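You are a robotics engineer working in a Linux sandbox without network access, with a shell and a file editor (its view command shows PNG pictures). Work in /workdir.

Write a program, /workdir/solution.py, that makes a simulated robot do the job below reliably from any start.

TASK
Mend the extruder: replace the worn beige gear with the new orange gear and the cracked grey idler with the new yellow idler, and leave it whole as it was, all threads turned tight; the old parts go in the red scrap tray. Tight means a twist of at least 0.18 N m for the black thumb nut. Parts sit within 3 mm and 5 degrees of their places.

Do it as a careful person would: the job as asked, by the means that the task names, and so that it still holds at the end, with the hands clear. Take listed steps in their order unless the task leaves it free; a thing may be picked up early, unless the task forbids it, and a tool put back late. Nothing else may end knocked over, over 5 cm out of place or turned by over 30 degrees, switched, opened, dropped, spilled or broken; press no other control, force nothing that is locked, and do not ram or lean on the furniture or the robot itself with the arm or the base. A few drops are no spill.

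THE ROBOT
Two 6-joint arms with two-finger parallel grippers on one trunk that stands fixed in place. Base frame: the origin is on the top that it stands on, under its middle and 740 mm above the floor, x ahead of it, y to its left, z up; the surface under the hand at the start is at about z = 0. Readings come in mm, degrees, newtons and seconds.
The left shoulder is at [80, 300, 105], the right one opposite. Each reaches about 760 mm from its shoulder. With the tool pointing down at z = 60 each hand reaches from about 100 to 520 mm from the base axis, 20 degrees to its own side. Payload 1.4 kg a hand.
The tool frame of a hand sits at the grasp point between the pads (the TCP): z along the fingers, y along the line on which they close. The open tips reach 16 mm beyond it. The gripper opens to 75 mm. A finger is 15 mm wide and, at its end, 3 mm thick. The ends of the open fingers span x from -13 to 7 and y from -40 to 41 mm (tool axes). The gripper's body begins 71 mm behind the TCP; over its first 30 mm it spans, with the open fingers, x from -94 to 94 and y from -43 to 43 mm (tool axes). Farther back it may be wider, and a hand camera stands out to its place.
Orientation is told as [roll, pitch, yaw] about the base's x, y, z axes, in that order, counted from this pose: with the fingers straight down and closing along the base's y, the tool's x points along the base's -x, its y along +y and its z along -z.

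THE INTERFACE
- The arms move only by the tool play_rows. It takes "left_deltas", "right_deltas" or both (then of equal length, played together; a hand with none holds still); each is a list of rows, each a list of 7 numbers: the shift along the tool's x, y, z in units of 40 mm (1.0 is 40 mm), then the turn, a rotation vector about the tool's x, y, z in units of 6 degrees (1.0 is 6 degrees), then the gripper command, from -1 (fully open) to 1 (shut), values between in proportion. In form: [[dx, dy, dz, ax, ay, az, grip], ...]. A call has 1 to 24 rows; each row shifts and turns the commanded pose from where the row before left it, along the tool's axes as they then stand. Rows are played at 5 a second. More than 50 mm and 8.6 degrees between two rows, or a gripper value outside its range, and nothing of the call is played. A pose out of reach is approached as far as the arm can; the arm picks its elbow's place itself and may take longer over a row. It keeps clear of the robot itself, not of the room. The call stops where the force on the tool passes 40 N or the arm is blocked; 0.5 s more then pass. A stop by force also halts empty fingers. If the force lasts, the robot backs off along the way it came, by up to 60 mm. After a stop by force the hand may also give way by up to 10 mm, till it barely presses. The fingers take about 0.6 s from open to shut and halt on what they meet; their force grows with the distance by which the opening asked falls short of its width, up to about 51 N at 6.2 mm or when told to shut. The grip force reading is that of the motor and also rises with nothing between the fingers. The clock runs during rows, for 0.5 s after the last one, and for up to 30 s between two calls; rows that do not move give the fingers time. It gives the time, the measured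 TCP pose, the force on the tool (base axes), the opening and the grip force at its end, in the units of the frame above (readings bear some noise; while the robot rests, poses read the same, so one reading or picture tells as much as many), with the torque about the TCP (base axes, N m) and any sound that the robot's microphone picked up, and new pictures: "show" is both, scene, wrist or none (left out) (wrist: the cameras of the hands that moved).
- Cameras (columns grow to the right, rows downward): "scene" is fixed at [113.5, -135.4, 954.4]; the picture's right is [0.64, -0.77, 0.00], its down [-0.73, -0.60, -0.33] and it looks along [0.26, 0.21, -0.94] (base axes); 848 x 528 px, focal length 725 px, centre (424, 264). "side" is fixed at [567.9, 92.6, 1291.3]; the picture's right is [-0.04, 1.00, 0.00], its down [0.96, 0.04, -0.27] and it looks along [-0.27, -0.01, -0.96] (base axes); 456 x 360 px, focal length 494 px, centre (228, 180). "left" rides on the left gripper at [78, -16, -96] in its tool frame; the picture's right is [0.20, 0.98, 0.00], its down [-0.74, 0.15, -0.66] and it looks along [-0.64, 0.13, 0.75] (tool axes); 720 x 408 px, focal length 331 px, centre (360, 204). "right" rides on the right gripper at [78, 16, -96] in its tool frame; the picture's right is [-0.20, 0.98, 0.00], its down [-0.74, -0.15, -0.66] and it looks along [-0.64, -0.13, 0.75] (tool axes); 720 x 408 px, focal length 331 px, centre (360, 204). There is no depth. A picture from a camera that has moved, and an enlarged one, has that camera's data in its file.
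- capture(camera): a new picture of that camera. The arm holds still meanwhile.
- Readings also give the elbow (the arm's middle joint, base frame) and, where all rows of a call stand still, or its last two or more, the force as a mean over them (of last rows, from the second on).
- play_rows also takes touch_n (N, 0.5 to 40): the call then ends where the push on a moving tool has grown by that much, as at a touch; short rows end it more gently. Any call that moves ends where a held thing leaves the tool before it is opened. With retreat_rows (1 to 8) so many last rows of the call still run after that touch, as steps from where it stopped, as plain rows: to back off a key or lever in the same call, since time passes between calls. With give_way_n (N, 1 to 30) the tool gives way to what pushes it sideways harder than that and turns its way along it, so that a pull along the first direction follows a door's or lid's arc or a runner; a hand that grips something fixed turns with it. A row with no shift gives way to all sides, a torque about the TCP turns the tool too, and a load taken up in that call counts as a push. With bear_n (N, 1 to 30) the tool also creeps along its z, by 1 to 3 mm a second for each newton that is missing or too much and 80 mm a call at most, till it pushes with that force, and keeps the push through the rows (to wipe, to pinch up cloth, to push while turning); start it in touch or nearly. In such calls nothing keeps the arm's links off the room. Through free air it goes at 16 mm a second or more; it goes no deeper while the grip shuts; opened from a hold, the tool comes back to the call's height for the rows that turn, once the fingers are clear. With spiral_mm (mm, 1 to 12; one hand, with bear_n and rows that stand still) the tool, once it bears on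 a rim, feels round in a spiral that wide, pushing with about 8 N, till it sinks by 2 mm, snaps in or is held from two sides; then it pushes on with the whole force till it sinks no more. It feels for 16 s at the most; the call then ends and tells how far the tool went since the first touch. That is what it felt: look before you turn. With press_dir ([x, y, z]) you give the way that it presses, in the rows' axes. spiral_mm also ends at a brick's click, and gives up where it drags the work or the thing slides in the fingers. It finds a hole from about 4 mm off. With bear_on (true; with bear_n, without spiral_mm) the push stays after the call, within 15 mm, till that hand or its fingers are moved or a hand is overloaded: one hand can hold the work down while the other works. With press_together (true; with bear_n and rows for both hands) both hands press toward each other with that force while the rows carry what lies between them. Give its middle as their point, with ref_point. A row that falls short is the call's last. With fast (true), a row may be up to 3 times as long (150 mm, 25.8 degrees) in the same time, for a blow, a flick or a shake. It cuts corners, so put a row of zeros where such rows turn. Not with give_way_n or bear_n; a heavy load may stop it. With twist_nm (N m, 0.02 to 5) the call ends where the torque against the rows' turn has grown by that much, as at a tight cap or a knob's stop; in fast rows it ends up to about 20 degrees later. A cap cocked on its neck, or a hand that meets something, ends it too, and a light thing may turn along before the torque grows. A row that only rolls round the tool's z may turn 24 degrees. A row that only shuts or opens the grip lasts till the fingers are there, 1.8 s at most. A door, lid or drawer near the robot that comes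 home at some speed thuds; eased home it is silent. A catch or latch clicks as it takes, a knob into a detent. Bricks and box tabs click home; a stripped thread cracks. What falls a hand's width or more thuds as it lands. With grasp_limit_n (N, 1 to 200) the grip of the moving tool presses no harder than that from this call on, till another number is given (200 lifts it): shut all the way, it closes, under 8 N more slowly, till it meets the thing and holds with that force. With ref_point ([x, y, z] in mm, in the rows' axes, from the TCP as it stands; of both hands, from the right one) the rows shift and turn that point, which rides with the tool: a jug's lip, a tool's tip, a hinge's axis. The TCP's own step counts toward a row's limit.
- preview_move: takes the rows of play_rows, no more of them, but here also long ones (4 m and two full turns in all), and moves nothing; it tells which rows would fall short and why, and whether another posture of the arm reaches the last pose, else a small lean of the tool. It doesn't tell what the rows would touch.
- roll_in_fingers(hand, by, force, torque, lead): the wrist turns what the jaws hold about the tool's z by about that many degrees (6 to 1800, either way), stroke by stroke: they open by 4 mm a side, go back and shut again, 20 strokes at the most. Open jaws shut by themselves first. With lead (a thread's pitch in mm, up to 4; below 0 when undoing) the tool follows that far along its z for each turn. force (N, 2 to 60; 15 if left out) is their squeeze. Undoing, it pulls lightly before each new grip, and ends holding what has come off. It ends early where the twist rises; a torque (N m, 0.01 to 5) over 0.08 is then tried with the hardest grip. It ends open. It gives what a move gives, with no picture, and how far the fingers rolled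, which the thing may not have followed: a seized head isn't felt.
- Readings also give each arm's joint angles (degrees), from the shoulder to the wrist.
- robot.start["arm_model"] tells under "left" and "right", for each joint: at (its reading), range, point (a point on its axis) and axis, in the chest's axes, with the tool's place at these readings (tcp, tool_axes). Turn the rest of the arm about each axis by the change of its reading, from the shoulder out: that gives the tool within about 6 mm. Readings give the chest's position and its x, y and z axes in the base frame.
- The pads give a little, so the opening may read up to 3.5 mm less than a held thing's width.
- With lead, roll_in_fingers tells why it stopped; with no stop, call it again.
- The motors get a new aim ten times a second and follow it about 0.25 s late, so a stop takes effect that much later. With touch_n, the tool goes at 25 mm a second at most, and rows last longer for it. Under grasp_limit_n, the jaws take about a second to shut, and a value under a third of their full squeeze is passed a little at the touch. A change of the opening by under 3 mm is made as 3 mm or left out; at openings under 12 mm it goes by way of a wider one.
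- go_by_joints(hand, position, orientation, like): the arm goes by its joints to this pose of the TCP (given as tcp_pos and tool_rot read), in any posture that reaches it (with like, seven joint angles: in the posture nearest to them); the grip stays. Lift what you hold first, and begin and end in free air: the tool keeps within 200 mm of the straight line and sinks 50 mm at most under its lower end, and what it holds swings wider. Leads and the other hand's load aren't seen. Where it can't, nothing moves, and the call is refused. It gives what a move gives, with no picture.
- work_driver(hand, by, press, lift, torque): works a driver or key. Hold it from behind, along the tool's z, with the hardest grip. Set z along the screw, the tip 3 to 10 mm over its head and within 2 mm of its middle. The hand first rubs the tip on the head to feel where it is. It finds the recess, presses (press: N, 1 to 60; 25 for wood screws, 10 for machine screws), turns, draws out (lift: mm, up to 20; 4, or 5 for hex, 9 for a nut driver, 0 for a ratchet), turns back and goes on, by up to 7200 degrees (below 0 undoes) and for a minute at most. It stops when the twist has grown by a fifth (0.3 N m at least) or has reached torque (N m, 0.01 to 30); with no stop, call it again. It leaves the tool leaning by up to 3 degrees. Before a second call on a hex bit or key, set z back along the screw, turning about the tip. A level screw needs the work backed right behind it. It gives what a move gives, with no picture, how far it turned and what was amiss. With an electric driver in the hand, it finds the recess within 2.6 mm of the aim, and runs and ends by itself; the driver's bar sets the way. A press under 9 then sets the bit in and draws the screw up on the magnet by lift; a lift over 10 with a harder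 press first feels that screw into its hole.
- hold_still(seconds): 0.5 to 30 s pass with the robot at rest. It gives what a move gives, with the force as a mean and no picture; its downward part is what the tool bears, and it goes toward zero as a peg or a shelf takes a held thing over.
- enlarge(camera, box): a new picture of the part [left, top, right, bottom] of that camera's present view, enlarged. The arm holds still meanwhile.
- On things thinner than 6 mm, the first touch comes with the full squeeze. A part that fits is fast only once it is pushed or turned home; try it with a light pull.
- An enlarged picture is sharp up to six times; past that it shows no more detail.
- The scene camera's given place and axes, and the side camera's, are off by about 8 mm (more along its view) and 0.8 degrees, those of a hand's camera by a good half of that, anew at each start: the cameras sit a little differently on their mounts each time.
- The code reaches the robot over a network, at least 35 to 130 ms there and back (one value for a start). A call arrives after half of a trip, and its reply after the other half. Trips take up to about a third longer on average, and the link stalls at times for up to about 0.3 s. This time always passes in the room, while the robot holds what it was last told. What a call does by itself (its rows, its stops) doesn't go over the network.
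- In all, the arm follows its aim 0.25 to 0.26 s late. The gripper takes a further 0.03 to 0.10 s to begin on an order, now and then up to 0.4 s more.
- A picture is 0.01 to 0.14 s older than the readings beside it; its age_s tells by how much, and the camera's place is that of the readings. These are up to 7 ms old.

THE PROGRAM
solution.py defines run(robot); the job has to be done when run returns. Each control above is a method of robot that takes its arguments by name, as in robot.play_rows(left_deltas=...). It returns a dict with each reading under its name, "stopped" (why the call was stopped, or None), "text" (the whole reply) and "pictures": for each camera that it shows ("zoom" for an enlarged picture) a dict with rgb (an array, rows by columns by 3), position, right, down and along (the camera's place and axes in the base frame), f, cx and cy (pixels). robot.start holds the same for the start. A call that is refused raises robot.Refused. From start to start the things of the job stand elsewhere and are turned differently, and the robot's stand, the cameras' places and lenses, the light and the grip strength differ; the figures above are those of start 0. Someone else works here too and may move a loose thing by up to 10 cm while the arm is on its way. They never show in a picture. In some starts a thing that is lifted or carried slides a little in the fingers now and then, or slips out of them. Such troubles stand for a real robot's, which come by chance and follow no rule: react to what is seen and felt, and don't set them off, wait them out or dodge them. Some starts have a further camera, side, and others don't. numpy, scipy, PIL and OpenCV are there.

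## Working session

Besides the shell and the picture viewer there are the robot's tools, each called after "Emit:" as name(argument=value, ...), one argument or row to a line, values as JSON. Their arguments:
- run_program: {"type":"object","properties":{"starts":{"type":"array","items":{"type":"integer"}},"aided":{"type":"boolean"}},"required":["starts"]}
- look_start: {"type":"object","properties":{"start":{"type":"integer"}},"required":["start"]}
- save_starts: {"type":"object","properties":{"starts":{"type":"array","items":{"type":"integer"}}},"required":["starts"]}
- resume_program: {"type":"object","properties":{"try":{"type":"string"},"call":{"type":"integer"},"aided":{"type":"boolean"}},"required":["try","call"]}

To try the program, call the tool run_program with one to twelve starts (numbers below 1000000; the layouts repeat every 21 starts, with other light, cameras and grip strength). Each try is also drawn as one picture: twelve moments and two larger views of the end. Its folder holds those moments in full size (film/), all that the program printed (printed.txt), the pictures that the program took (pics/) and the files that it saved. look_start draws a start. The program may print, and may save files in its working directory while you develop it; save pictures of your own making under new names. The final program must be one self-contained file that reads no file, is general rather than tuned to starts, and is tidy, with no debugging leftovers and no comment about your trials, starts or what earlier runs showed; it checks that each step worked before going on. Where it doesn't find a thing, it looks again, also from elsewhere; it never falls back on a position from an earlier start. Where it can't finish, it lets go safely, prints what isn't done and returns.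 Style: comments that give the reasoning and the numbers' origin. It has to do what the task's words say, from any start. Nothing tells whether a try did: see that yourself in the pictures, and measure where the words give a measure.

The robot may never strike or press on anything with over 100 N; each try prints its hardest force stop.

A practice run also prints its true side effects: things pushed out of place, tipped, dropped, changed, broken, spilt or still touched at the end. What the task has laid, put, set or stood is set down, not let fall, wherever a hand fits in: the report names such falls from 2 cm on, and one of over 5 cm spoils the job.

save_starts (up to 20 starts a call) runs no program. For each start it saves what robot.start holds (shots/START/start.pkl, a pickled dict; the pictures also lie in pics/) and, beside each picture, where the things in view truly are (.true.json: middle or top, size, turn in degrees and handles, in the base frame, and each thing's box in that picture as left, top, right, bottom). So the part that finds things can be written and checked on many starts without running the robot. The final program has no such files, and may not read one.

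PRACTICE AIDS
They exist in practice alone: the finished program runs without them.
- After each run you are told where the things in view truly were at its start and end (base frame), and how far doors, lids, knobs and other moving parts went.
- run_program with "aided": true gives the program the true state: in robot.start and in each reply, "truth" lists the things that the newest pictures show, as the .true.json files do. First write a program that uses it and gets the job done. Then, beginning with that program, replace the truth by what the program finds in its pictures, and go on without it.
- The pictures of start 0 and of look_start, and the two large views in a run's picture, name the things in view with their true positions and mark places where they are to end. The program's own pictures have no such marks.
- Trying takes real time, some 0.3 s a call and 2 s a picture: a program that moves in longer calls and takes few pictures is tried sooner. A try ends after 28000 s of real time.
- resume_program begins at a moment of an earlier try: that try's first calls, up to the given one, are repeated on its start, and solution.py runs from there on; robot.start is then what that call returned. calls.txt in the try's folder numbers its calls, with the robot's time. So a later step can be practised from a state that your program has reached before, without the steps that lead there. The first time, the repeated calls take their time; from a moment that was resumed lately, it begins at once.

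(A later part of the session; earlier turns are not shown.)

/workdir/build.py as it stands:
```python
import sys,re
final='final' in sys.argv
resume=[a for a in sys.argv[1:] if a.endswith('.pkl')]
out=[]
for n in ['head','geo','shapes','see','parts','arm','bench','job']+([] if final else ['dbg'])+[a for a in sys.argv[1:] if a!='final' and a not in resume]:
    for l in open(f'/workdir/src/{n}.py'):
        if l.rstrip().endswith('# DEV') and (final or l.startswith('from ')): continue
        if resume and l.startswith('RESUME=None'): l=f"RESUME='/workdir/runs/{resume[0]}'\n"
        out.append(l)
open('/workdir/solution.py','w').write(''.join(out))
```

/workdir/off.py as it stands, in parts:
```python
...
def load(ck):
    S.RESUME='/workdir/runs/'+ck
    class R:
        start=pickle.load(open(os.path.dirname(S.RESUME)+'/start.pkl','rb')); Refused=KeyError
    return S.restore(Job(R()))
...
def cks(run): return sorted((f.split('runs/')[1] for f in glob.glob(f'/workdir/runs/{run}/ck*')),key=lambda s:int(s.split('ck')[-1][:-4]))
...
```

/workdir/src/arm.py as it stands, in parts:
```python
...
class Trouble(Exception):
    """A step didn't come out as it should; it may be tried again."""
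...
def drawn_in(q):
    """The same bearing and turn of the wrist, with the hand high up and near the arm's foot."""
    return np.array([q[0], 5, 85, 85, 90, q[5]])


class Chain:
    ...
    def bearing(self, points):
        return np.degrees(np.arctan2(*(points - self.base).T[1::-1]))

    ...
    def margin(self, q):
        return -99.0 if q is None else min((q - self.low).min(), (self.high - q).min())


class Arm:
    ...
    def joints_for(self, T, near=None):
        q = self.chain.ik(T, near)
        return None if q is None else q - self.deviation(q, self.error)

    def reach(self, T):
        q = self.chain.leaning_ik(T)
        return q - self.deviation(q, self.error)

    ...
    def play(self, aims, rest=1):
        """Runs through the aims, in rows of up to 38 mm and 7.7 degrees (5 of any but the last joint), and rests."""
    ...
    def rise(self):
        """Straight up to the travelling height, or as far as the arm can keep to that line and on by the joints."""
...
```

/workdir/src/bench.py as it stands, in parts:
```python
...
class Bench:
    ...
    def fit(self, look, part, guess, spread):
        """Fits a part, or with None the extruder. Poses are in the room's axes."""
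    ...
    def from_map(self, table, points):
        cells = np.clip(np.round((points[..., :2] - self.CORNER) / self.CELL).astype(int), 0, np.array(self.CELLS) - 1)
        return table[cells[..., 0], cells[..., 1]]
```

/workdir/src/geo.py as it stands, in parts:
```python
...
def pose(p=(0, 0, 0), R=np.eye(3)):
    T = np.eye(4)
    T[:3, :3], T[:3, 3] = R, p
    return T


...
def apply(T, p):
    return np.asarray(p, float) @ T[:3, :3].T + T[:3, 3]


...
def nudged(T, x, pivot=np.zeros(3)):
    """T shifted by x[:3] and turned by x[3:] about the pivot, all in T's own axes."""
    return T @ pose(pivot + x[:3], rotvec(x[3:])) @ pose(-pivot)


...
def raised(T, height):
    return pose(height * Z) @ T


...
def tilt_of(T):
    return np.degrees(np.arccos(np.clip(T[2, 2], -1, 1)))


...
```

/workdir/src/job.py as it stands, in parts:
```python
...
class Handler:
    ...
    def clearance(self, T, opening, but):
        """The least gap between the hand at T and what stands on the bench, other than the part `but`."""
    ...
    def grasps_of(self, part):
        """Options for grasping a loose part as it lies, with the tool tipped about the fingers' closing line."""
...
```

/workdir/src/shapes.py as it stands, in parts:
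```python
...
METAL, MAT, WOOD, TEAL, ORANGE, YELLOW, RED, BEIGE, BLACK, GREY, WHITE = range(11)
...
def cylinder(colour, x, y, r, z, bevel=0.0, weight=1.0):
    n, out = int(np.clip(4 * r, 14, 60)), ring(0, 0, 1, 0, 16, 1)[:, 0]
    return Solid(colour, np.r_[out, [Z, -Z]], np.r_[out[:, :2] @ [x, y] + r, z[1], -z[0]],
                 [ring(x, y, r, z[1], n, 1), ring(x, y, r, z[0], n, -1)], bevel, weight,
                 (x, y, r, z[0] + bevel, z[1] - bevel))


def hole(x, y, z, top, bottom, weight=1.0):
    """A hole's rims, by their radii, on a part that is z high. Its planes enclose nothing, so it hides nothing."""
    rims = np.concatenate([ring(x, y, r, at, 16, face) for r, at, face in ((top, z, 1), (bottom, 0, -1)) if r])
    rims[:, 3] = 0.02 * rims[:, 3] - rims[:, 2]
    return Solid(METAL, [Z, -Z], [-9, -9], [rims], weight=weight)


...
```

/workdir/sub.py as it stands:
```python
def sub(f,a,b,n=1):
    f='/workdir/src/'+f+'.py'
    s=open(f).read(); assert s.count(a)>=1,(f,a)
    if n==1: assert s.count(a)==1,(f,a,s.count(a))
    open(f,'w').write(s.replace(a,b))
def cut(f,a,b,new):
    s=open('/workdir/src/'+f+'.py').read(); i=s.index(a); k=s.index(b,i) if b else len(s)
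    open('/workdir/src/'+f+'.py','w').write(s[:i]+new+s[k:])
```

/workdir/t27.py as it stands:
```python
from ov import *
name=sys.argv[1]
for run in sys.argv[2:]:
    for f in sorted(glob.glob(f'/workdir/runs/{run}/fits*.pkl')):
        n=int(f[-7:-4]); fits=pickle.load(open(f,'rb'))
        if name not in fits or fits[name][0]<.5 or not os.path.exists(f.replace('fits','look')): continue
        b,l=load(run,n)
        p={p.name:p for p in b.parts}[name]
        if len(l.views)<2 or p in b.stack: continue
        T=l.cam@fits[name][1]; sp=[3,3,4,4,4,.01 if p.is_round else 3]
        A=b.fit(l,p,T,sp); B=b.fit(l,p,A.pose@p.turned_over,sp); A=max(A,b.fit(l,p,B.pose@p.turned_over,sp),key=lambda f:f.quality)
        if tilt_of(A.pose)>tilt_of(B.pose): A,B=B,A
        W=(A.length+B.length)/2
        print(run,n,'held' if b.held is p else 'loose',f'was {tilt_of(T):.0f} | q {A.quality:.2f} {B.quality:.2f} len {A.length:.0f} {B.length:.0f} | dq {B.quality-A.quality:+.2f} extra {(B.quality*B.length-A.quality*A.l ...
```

```bash
cd /workdir && python3 - <<'EOF'
from sub import sub
sub('parts',"cylinder(BLACK, 0, 0, 6.5, (0, 4)), hole(0, 0, 13, 3, 3)]","cylinder(BLACK, 0, 0, 7, (0, 4)), hole(0, 0, 13, 3.45, 3.5, 2)]")
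sub('see',"""        self.pose, self.quality, self.samples, self.length, self.information = guess, 0.0, 0, 0.0, np.zeros((6, 6))
""","""        self.pose, self.quality, self.samples, self.information = guess, 0.0, 0.0, np.zeros((6, 6))
""")
sub('see',"""        self.length = weight.sum()
        self.quality = (score * close).max(1) @ weight / self.length
        self.pose, self.samples = nudged(self.pose, x[best], self.pivot), len(J)
""","""        self.pose, self.samples = nudged(self.pose, x[best], self.pivot), weight.sum()
        self.quality = (score * close).max(1) @ weight / self.samples
""")
sub('see',"""the number of outline
    samples in view,""","""the weighted number of
    outline samples in view,""")
sub('bench',"fit.samples > 80","fit.samples > 45")
sub('bench',"""        return over if over.quality > fit.quality + 0.03 else fit
""","""        # The share of edges found would favour the side that has fewer, so it is those found less those missed.
        return over if (over.quality - 0.5) * over.samples > (fit.quality - 0.47) * fit.samples else fit
""")
sub('dbg',"n {fit.samples}","n {fit.samples:.0f}")
sub('bench',"""        self.astray = False    # it is on the extruder, but has to come off again
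""","""        self.astray = False    # it is on the extruder, but has to come off again

    def height(self, extruder, found):
        return (found - extruder @ self.seat)[2, 3]

    def sits_wrong(self, extruder, found):
        \"\"\"Caught on something it stands too high; upside down, the nut's rim stands 4 mm too low.\"\"\"
        return not -2.5 < self.height(extruder, found) - self.stands < 2
""")
sub('job',"max((found - extruder @ part.seat)[2, 3], 0))","max(part.height(extruder, found), 0))")
sub('job',"""        if found is None or (found - extruder @ part.seat)[2, 3] > part.stands + 2:
            part.astray = True
            raise Trouble(f'the {part.name} is not down on its seat')
""","""        if found is None or part.sits_wrong(extruder, found):
            part.astray = True
            raise Trouble(f'the {part.name} does not sit as it should')
""")
sub('job',"return (found - extruder @ bench.nut.seat)[2, 3]","return bench.nut.height(extruder, found)")
sub('job',"""        if height > 2:
            self.bench.nut.astray = True
            raise Trouble('the thumb nut has jammed on the thread')
""","""        if not -2.5 < height < 2:
            self.bench.nut.astray = True
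            raise Trouble('the thumb nut has jammed on the thread or is upside down')
""")
sub('job',"None, (found - extruder @ part.seat)[2, 3] > part.stands + 2","None, part.sits_wrong(extruder, found)")
EOF
sed -i 's/\.length/.samples/g' t27.py t28.py; python3 build.py; cat > t29.py <<'EOF'
from off import *
import collections
for run,name in (('045_start101','thumb nut'),('045_start102','cover'),('045_start105','old gear'),('045_start105','thumb nut')):
    j=load(cks(run)[-1]); b=j.bench; a=j.arm; p={p.name:p for p in b.parts}[name]
    if run[-1]=='1': print(a.chain.low,a.chain.high,a.chain.base,a.chain.points)
    if p.pose is None: print(run,name,'no pose'); continue
    m=apply(p.pose,p.shape.middle); print(run,name,m,'tilt',tilt_of(p.pose),'r',np.linalg.norm((m-a.chain.base)[:2]),'bearing',a.chain.bearing(m))
    c=collections.Counter(); best=[]
    for cost,T,op,G,w in j.grasps_of(p):
        q=a.joints_for(T); mg=min(a.chain.margin(a.joints_for(raised(T,h))) for h in (0,25))
        if mg<2: c['joints']+=1; continue
        gap=j.clearance(T,op,p)
        if gap<-3: c['gap']+=1; best.append((gap,180-tilt_of(T))); continue
        try: [a.reach(pose(s)@T) for s in ((150-T[2,3])*Z,-25*T[:3,2])]; c['ok']+=1
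        except Trouble: c['reach']+=1
    print(c,np.array(sorted(best)[-3:]))
EOF
python3 t29.py; grep -h "preview" runs/045_start105/log.txt | cut -c1-260 | awk 'NR%90==1' | head -8;  grep -h "preview" runs/045_start102/log.txt | cut -c1-260 | head -3
```

```text
[-148.  -88.    2.  -88.    2. -118.] [173. 118. 175.  88. 178. 118.] [ 60.  300.1   0. ] [[ 60.  300.1  64. ]
 [ 80.  299.9 104.9]
 [192.  298.8 344. ]
 [444.  296.2 354. ]
 [482.8 295.9 279.6]
 [442.9 295.8 244.7]]
045_start101 thumb nut [568.87 286.01  36.73] tilt 73.36991484330676 r 509.069346560963 bearing -1.5864319319987445
Counter({'joints': 66, 'gap': 17}) [[-35.    41.04]
 [-35.    43.5 ]
 [-35.    44.01]]
045_start102 cover [ 37.39 150.78   3.05] tilt 0.0 r 151.12534771509021 bearing -98.60296054340111
Counter({'ok': 28, 'gap': 12, 'joints': 11}) [[-13.23  22.5 ]
 [-10.14  30.  ]
 [ -5.41   7.5 ]]
045_start105 old gear [ 79.92 162.34  15.81] tilt 0.0 r 139.02808374348473 bearing -81.67977508053704
Counter({'ok': 243, 'joints': 146, 'gap': 139}) [[-5.06  7.5 ]
 [-3.2   7.5 ]
 [-3.18  7.5 ]]
045_start105 thumb nut [575.4   -0.9   28.46] tilt 70.57550109002759 r 596.9262820544809 bearing -30.259583987958646
Counter({'joints': 76, 'gap': 8}) [[-79.92  40.93]
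 [-75.91  37.43]
 [-74.92  43.66]]
  preview [ 81.86 163.09 133.96] [ 98.74 -29.89 119.65  85.55  90.15 -82.16] left hand would fall short: row 10, 11 (row 10: the arm would meet the robot's body; short by 5.0 mm and 1.0 degrees; another posture of the arm reaches the last pose)
  preview [ 84.86 164.66  33.05] [ 35.62 -17.   142.9   66.38  70.28  53.46] left hand would fall short: row 1, 2, 12, 13, 14, 15, 16, 17, 18, 19 (row 1: the arm would meet the robot's body; short by 7.0 mm and 0.0 degrees; no clear posture reaches the last po
  preview [ 84.06 165.74  22.38] [ 66.08 -35.05 146.74  62.88  66.93 -78.01] left hand would fall short: row 1, 12, 13, 14, 15, 16, 17, 18, 19 (row 1: the arm would meet the robot's body; short by 7.0 mm and 0.0 degrees; no clear posture reaches the last pose 
  preview [125.99 143.49 134.  ] [ 52.75 -28.8  119.42  84.99  87.93 111.93] left hand would fall short: row 1, 2, 3, 4, 5, 6, 7, 8, 9, 10, 11, 12, 13, 14, 15, 16, 17, 18, 19 (row 1: the arm would meet the robot's body; short by 4.0 mm and 0.0 degrees; another
  preview [ 86.08 165.79  32.34] [ 54.   -30.81 143.96  69.94  59.1  -98.21] left hand would fall short: row 1, 12, 13, 14, 15, 16, 17, 18, 19 (row 1: the arm would meet the robot's body; short by 15.0 mm and 0.0 degrees; no clear posture reaches the last pose
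  preview [ 76.93 163.23  22.22] [122.38 -28.18 148.4   63.79 103.23 -73.31] left hand would fall short: row 1, 2, 3, 4, 5, 6, 7, 8, 9, 10, 11, 12, 13, 14, 15, 16, 17, 18, 19 (row 1: the arm would meet the robot's body; short by 15.0 mm and 0.0 degrees; no cle
  preview [162.87 127.73 134.  ] [ 46.82 -19.05 113.26  85.23  88.91 105.97] left hand would fall short: row 1, 2, 3, 4, 5, 6, 7, 8, 9, 10, 11, 12, 13, 14, 15, 16, 17, 18, 19 (row 1: the arm would meet the robot's body; short by 10.0 mm and 0.0 degrees; anothe
  preview [ 74.8  163.17  32.84] [129.27 -19.65 144.62  66.25 108.22 -58.79] left hand would fall short: row 1, 2, 3, 4, 5, 6, 7, 8, 9, 10, 11, 12, 13, 14, 15, 16, 17, 18, 19 (row 1: the arm would meet the robot's body; short by 5.0 mm and 0.0 degrees; no clea
  preview [-98.44 104.3   20.41] [126.41   6.12 116.45  54.13  92.35  19.55] left hand would fall short: row 7, 8, 9, 10, 11, 12, 13, 14, 15, 16, 17, 18, 19 (row 7: the arm would meet the robot's body; short by 21.0 mm and 9.0 degrees; another posture of the a
  preview [-97.06 103.51  20.41] [128.78   6.42 116.11  54.11  91.92   1.93] left hand would fall short: row 7, 8, 9, 10, 11, 12, 13, 14, 15, 16, 17, 18, 19 (row 7: the arm would meet the robot's body; short by 10.0 mm and 6.0 degrees; another posture of the a
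  preview [-98.44 119.3   20.41] [128.25   3.63 119.21  53.9   92.39  21.39] left hand would fall short: row 7, 8, 9, 10, 11, 12, 13, 14, 15, 16, 17, 18, 19 (row 7: the arm would meet the robot's body; short by 30.0 mm and 13.0 degrees; another posture of the 
```

```bash
cd /workdir && python3 - <<'EOF'
from sub import sub
sub('arm',"aims = [*np.linspace(drawn_in(self.aim), drawn_in(ends[0]), 10), *ends]","aims = [*np.linspace(*self.ends_of_swing(ends[0]), 10), *ends]")
sub('arm','''    def swing(self, q):
        """To joint angles high over the table. A long swing is made with the arm drawn in."""
        self.rise()
        aims = [q]
        if abs(q[0] - self.aim[0]) > 12:
            aims = [drawn_in(a) if a[1] > 15 else a for a in (self.aim, q)] + aims
        self.play(aims)
''','''    def ends_of_swing(self, q):
        """An arm that is stretched out would sweep into the leaflets, so it is drawn in for a swing."""
        return [drawn_in(a) if a[1] > 15 else a for a in (self.aim, q)]

    def swing(self, q):
        """To joint angles high over the table."""
        self.rise()
        self.play([*self.ends_of_swing(q), q] if abs(q[0] - self.aim[0]) > 12 else [q])
''')
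sub('bench',"""(0.85 + 0.15 * (self.from_map(self.room, points) > 0).mean())
""","""(0.85 + 0.15 * (self.from_map(self.room, points) > 0).mean())
            weight *= 1 - 0.5 * (self.from_map(self.leaflets, points) < 0).mean()
""")
sub('bench',"and covers what was bare mat.\"\"\"","and covers what was bare mat rather than a leaflet.\"\"\"")
EOF
for s in 101 102 105; do grep -A2 "^DROPPED" runs/045_start$s/log.txt | grep CHECK | cut -c1-22,30-140 | sed "s/^/$s /; s/real.*//"; done; python3 build.py 045_start102/ck$(grep -A2 "^DROPPED ('cover" runs/045_start102/log.txt | grep CHECK | awk '{print $3}').pkl exp; cat src/exp.py
```

```text
_restore=restore
def restore(job):
    job=_restore(job); n=len(job.bench.stack); count=[0]
    _step=job.step
    def step():
        count[0]+=1
        if len(job.bench.stack)>n or count[0]>14: raise SystemExit
        _step()
    job.step=step
    return job
```

```bash
cd /workdir && cat > drops.sh <<'EOF'
#!/bin/bash
# drops.sh RUN : checkpoint call after each forced drop
awk '/^DROPPED/{d=$2" "$3} /^CHECKPOINT/&&d!=""{printf "%s ck%s; ", d, $3; d=""} END{print ""}' runs/$1/log.txt
EOF
chmod +x drops.sh; for s in 101 102 104 105; do echo -n "$s: "; ./drops.sh 045_start$s; done; grep -E "preview|CHECKPOINT" runs/045_start102/log.txt | awk '/CHECKPOINT/{n=$3} /preview/&&n>160&&n<230{print n,$0}' | cut -c1-200 | sed 's/left hand would fall short//' | head -16
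```

```text
101: ('thumb nut', ck120; ('cover', 12) ck197; ('old idler', ck242; ('old gear', ck308; 
102: ('thumb nut', ck125; ('cover', 18) ck200; ('old idler', ck362; ('old gear', ck423; 
104: ('thumb nut', ck118; ('cover', 13) ck274; ('old idler', ck326; ('old gear', ck418; 
105: ('thumb nut', ck122; ('cover', 15) ck287; ('old idler', ck367; ('old gear', ck441; 
188   preview [-93.34 117.87  18.17] [127.24   4.58 118.87  54.54  92.58  21.21] : row 7, 8, 9, 10, 11, 12, 13, 14, 15, 16, 17, 18, 19 (row 7: the arm would meet the robot's 
188   preview [-87.63 114.51  18.17] [128.95   4.68 118.75  54.37  92.52   2.91] : row 7, 8, 9, 10, 11, 12, 13, 14, 15, 16, 17, 18, 19 (row 7: the arm would meet the robot's 
188   preview [-83.41 109.41  18.17] [130.62   4.24 119.24  54.18  92.4  -15.41] : row 7, 8, 9, 10, 11, 12, 13, 14, 15, 16, 17, 18, 19 (row 7: the arm would meet the robot's 
188   preview [-68.41 124.41  18.17] [130.27  -0.25 123.96  54.    92.4  -15.77] : row 7, 8, 9, 10, 11, 12, 13, 14, 15, 16, 17, 18, 19 (row 7: the arm would meet the robot's 
188   preview [-81.2  103.17  18.17] [132.1    3.28 120.27  54.01  92.24 -33.94] : row 6, 7, 8, 9, 10, 11, 12, 13, 14, 15, 16, 17, 18, 19 (row 6: the arm would meet the robot
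188   preview [-66.2  118.17  18.17] [131.86  -1.24 124.94  53.91  92.24 -34.17] : row 6, 7, 8, 9, 10, 11, 12, 13, 14, 15, 16, 17, 18, 19 (row 6: the arm would meet the robot
188   preview [-81.2  118.17  18.17] [134.29   0.97 122.71  53.92  92.26 -31.74] : row 6, 7, 8, 9, 10, 11, 12, 13, 14, 15, 16, 17, 18, 19 (row 6: the arm would meet the robot
188   preview [-81.25 111.54  18.17] [135.52  -0.38 124.09  53.85  92.08 -50.51] : row 6, 7, 8, 9, 10, 11, 12, 13, 14, 15, 16, 17, 18, 19 (row 6: the arm would meet the robot
200   preview [ 37.43 152.12 134.  ] [114.17 -23.73 115.75  84.4   92.54 -62.09] : row 10, 11 (row 10: the arm would meet the robot's body; short by 88.0 mm and 16.0 degrees;
200   preview [ 37.43 152.12 134.  ] [115.7  -29.2  119.03  84.74  93.18 -90.59] : row 10, 11, 12, 13, 14, 15, 16, 17, 18, 19 (row 10: the arm would meet the robot's body; sh
200   preview [ 37.43 152.12 134.  ] [109.56 -19.27 113.04  84.54  92.01 -36.68] : row 10, 11, 12, 13, 14, 15, 16, 17, 18, 19 (row 10: the arm would meet the robot's body; sh
200   preview [ 56.06 149.25  16.28] [107.96 -24.35 143.12  59.58  92.01 -73.39] : row 6, 7, 8, 9, 10, 11, 12, 13, 14, 15, 16, 17, 18, 19 (row 6: the arm would meet the robot
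200   preview [ 57.68 149.11  16.66] [ 97.93 -25.78 142.85  60.91  84.52 -83.39] : row 7, 8, 9, 10, 11, 12, 13, 14, 15, 16, 17, 18, 19 (row 7: the arm would meet the robot's 
200   preview [ 54.42 149.4   16.72] [117.   -20.74 142.68  59.21  98.96 -64.17] : row 3, 4, 5, 6, 7, 8, 9, 10, 11, 12, 13, 14, 15, 16, 17, 18, 19 (row 3: the arm would meet 
200   preview [ 35.14 151.12  16.28] [ 82.83 -24.51 143.21  59.66  92.    81.48] : row 6, 7, 8, 9, 10, 12, 13, 14, 15, 16, 17, 18 (row 6: the arm would meet the robot's body;
200   preview [ 59.46 148.95  17.04] [ 87.54 -24.73 142.02  63.06  77.14 -94.06] : row 13, 14, 15, 16, 17, 18 (row 13: the arm would meet the robot's body; short by 27.0 mm a
```

```bash
cd /workdir && python3 build.py 045_start102/ck200.pkl exp && sed -i 's/count\[0\]>14/count[0]>3/' solution.py
```

```text
(no output)
```

Emit:
resume_program(
  try="045_start102",
  call=200,
  aided=true,
)

```text
start 102: the program ran to its end; ended at 378 s after 90 calls; force stops 0; side effects: none; picture: runs/046_start102/film.png
truly, at the start (base frame, mm): orange gear middle [248.0, 175.0, 17.0], turned 91.0 degrees; yellow idler middle [254.0, 285.0, 14.0], turned 42.0 degrees; extruder cover middle [230.0, 70.0, 84.0], turned -90.0 degrees; black thumb nut middle [230.0, 80.0, 94.0], turned -90.0 degrees; worn beige gear middle [230.0, 80.0, 67.0], turned -90.0 degrees; cracked grey idler middle [230.0, 105.0, 73.0], turned -90.0 degrees; red scrap tray top [245.0, -78.0, 4.0], turned -90.0 degrees; fan bridge middle [375.0, -380.0, 23.0], turned -90.0 degrees; bridge rest middle [375.0, -380.0, 6.0], turned -90.0 degrees; controller leaflet middle [529.0, -380.0, 133.0], turned -90.0 degrees; stepper driver middle [290.0, -228.0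, 18.0], turned -90.0 degrees; spares board middle [281.0, 278.0, 11.0], turned -55.0 degrees; stepper driver middle [290.0, -176.0, 18.0], turned -90.0 degrees; stepper driver middle [240.0, -228.0, 18.0], turned -90.0 degrees; driver holder middle [240.0, -202.0, 6.0], turned -90.0 degrees; stepper driver middle [240.0, -176.0, 18.0], turned -90.0 degrees
truly, at the end (base frame, mm): orange gear middle [248.0, 175.0, 17.0], turned 91.0 degrees; yellow idler middle [254.0, 285.0, 14.0], turned 42.0 degrees; extruder cover middle [46.0, 153.0, 4.0], turned 176.0 degrees; black thumb nut middle [342.0, 198.0, 7.0], turned -157.0 degrees; worn beige gear middle [230.0, 80.0, 67.0], turned -90.0 degrees; cracked grey idler middle [281.0, -70.0, 10.0], turned -90.0 degrees; red scrap tray top [245.0, -78.0, 4.0], turned -90.0 degrees; red scrap tray middle [245.0, -78.0, 12.0], turned -90.0 degrees; fan bridge middle [375.0, -380.0, 23.0], turned -90.0 degrees; stepper driver middle [240.0, -176.0, 18.0], turned -90.0 degrees; bridge rest middle [375.0, -380.0, 6.0], turned -90.0 degrees; stepper driver middle [290.0, -176.0, 18.0], turned -90.0 degrees; controller leaflet middle [529.0, -380.0, 133.0], turned -90.0 degrees; stepper driver middle [290.0, -228.0, 18.0], turned -90.0 degrees; steel thumb nut middle [185.0, -176.0, 13.0], turned -90.0 degrees; driver holder middle [240.0, -202.0, 6.0], turned -90.0 degrees
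truly, parts that move: motor pinion turns from 0 (shut) to 360 (open) degrees: 0 at the start, 0 to 0 on the way, 0 at the end
```

```bash
cd /workdir && ls && ls runs | tail -15 && wc -l src/*.py && diff -rq src old/v8 | head -20; cat build.py
```

```text
build.py
cls.py
d1.py
d2.py
dev.py
dims.py
drops.sh
lg.sh
lg2.sh
mkck.py
mont.py
off.py
old
ov.py
pics
runs
shots
solution.py
src
start0
sub.py
t1.py
t10.py
t11.py
t12.py
t13.py
t14.py
t15.py
t16.py
t17.py
t18.py
t19.py
t2.py
t20.py
t21.py
t22.py
t23.py
t24.py
t25.py
t26.py
t27.py
t28.py
t29.py
t3.py
t4.py
t5.py
t6.py
t7.py
t8.py
t9.py
v
044_start39080
044_start4075
044_start5076
044_start551082
044_start6077
044_start962083
045_start100
045_start101
045_start102
045_start103
045_start104
045_start105
045_start106
045_start108
046_start102
   281 src/arm.py
   327 src/bench.py
    89 src/dbg.py
    10 src/exp.py
    81 src/geo.py
     6 src/head.py
   708 src/job.py
    81 src/parts.py
   233 src/see.py
   123 src/shapes.py
  1939 total
Files src/arm.py and old/v8/arm.py differ
Files src/bench.py and old/v8/bench.py differ
Files src/dbg.py and old/v8/dbg.py differ
Files src/job.py and old/v8/job.py differ
Files src/parts.py and old/v8/parts.py differ
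Files src/see.py and old/v8/see.py differ
Only in old/v8: solution_final.py
import sys,re
final='final' in sys.argv
resume=[a for a in sys.argv[1:] if a.endswith('.pkl')]
out=[]
for n in ['head','geo','shapes','see','parts','arm','bench','job']+([] if final else ['dbg'])+[a for a in sys.argv[1:] if a!='final' and a not in resume]:
    for l in open(f'/workdir/src/{n}.py'):
        if l.rstrip().endswith('# DEV') and (final or l.startswith('from ')): continue
        if resume and l.startswith('RESUME=None'): l=f"RESUME='/workdir/runs/{resume[0]}'\n"
        out.append(l)
open('/workdir/solution.py','w').write(''.join(out))
```

```bash
cd /workdir && ls old/v8; for f in head geo shapes see parts arm bench job; do diff old/v8/$f.py src/$f.py 2>/dev/null || diff old/v8/src/$f.py src/$f.py 2>/dev/null; done | head -300
```

```text
arm.py
bench.py
dbg.py
exp.py
geo.py
head.py
job.py
parts.py
see.py
shapes.py
solution_final.py
136,137c136,137
<     Gives pose, quality (the share of its outline that the views bear out), the number of outline
<     samples in view, and information (the inverse covariance, by the views alone).
---
>     Gives pose, quality (the share of its outline that the views bear out), the weighted number of
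>     outline samples in view, and information (the inverse covariance, by the views alone).
143c143
<         self.pose, self.quality, self.samples, self.information = guess, 0.0, 0, np.zeros((6, 6))
---
>         self.pose, self.quality, self.samples, self.information = guess, 0.0, 0.0, np.zeros((6, 6))
185,186c185,186
<         self.quality = (score * close).max(1) @ weight / weight.sum()
<         self.pose, self.samples = nudged(self.pose, x[best], self.pivot), len(J)
---
>         self.pose, self.samples = nudged(self.pose, x[best], self.pivot), weight.sum()
>         self.quality = (score * close).max(1) @ weight / self.samples
57c57
< NUT = [cylinder(BLACK, 0, 0, 12.7, (4, 13)), cylinder(BLACK, 0, 0, 6.5, (0, 4)), hole(0, 0, 13, 3, 3)]
---
> NUT = [cylinder(BLACK, 0, 0, 12.7, (4, 13)), cylinder(BLACK, 0, 0, 7, (0, 4)), hole(0, 0, 13, 3.45, 3.5, 2)]
146c146
<         aims = [*np.linspace(drawn_in(self.aim), drawn_in(ends[0]), 10), *ends]
---
>         aims = [*np.linspace(*self.ends_of_swing(ends[0]), 10), *ends]
237a238,241
>     def ends_of_swing(self, q):
>         """An arm that is stretched out would sweep into the leaflets, so it is drawn in for a swing."""
>         return [drawn_in(a) if a[1] > 15 else a for a in (self.aim, q)]
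> 
239c243
<         """To joint angles high over the table. A long swing is made with the arm drawn in."""
---
>         """To joint angles high over the table."""
241,244c245
<         aims = [q]
<         if abs(q[0] - self.aim[0]) > 12:
<             aims = [drawn_in(a) if a[1] > 15 else a for a in (self.aim, q)] + aims
<         self.play(aims)
---
>         self.play([*self.ends_of_swing(q), q] if abs(q[0] - self.aim[0]) > 12 else [q])
31a32,38
>     def height(self, extruder, found):
>         return (found - extruder @ self.seat)[2, 3]
> 
>     def sits_wrong(self, extruder, found):
>         """Caught on something it stands too high; upside down, the nut's rim stands 4 mm too low."""
>         return not -2.5 < self.height(extruder, found) - self.stands < 2
> 
151c158,159
<         return over if over.quality > fit.quality + 0.03 else fit
---
>         # The share of edges found would favour the side that has fewer, so it is those found less those missed.
>         return over if (over.quality - 0.5) * over.samples > (fit.quality - 0.47) * fit.samples else fit
195c203
<             if fit.quality > 0.4 and fit.samples > 80:
---
>             if fit.quality > 0.4 and fit.samples > 45:
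246c254
<         where it shows whole, lies as it can on a flat top, and covers what was bare mat."""
---
>         where it shows whole, lies as it can on a flat top, and covers what was bare mat rather than a leaflet."""
256a265
>             weight *= 1 - 0.5 * (self.from_map(self.leaflets, points) < 0).mean()
221c221
<         return raised(extruder @ part.seat @ G, max((found - extruder @ part.seat)[2, 3], 0)), G, width
---
>         return raised(extruder @ part.seat @ G, max(part.height(extruder, found), 0)), G, width
493c493
<         if found is None or (found - extruder @ part.seat)[2, 3] > part.stands + 2:
---
>         if found is None or part.sits_wrong(extruder, found):
495c495
<             raise Trouble(f'the {part.name} is not down on its seat')
---
>             raise Trouble(f'the {part.name} does not sit as it should')
528c528
<         return (found - extruder @ bench.nut.seat)[2, 3]
---
>         return bench.nut.height(extruder, found)
595c595
<         if height > 2:
---
>         if not -2.5 < height < 2:
597c597
<             raise Trouble('the thumb nut has jammed on the thread')
---
>             raise Trouble('the thumb nut has jammed on the thread or is upside down')
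652c652
<                 part.pose, part.astray = None, (found - extruder @ part.seat)[2, 3] > part.stands + 2
---
>                 part.pose, part.astray = None, part.sits_wrong(extruder, found)
```

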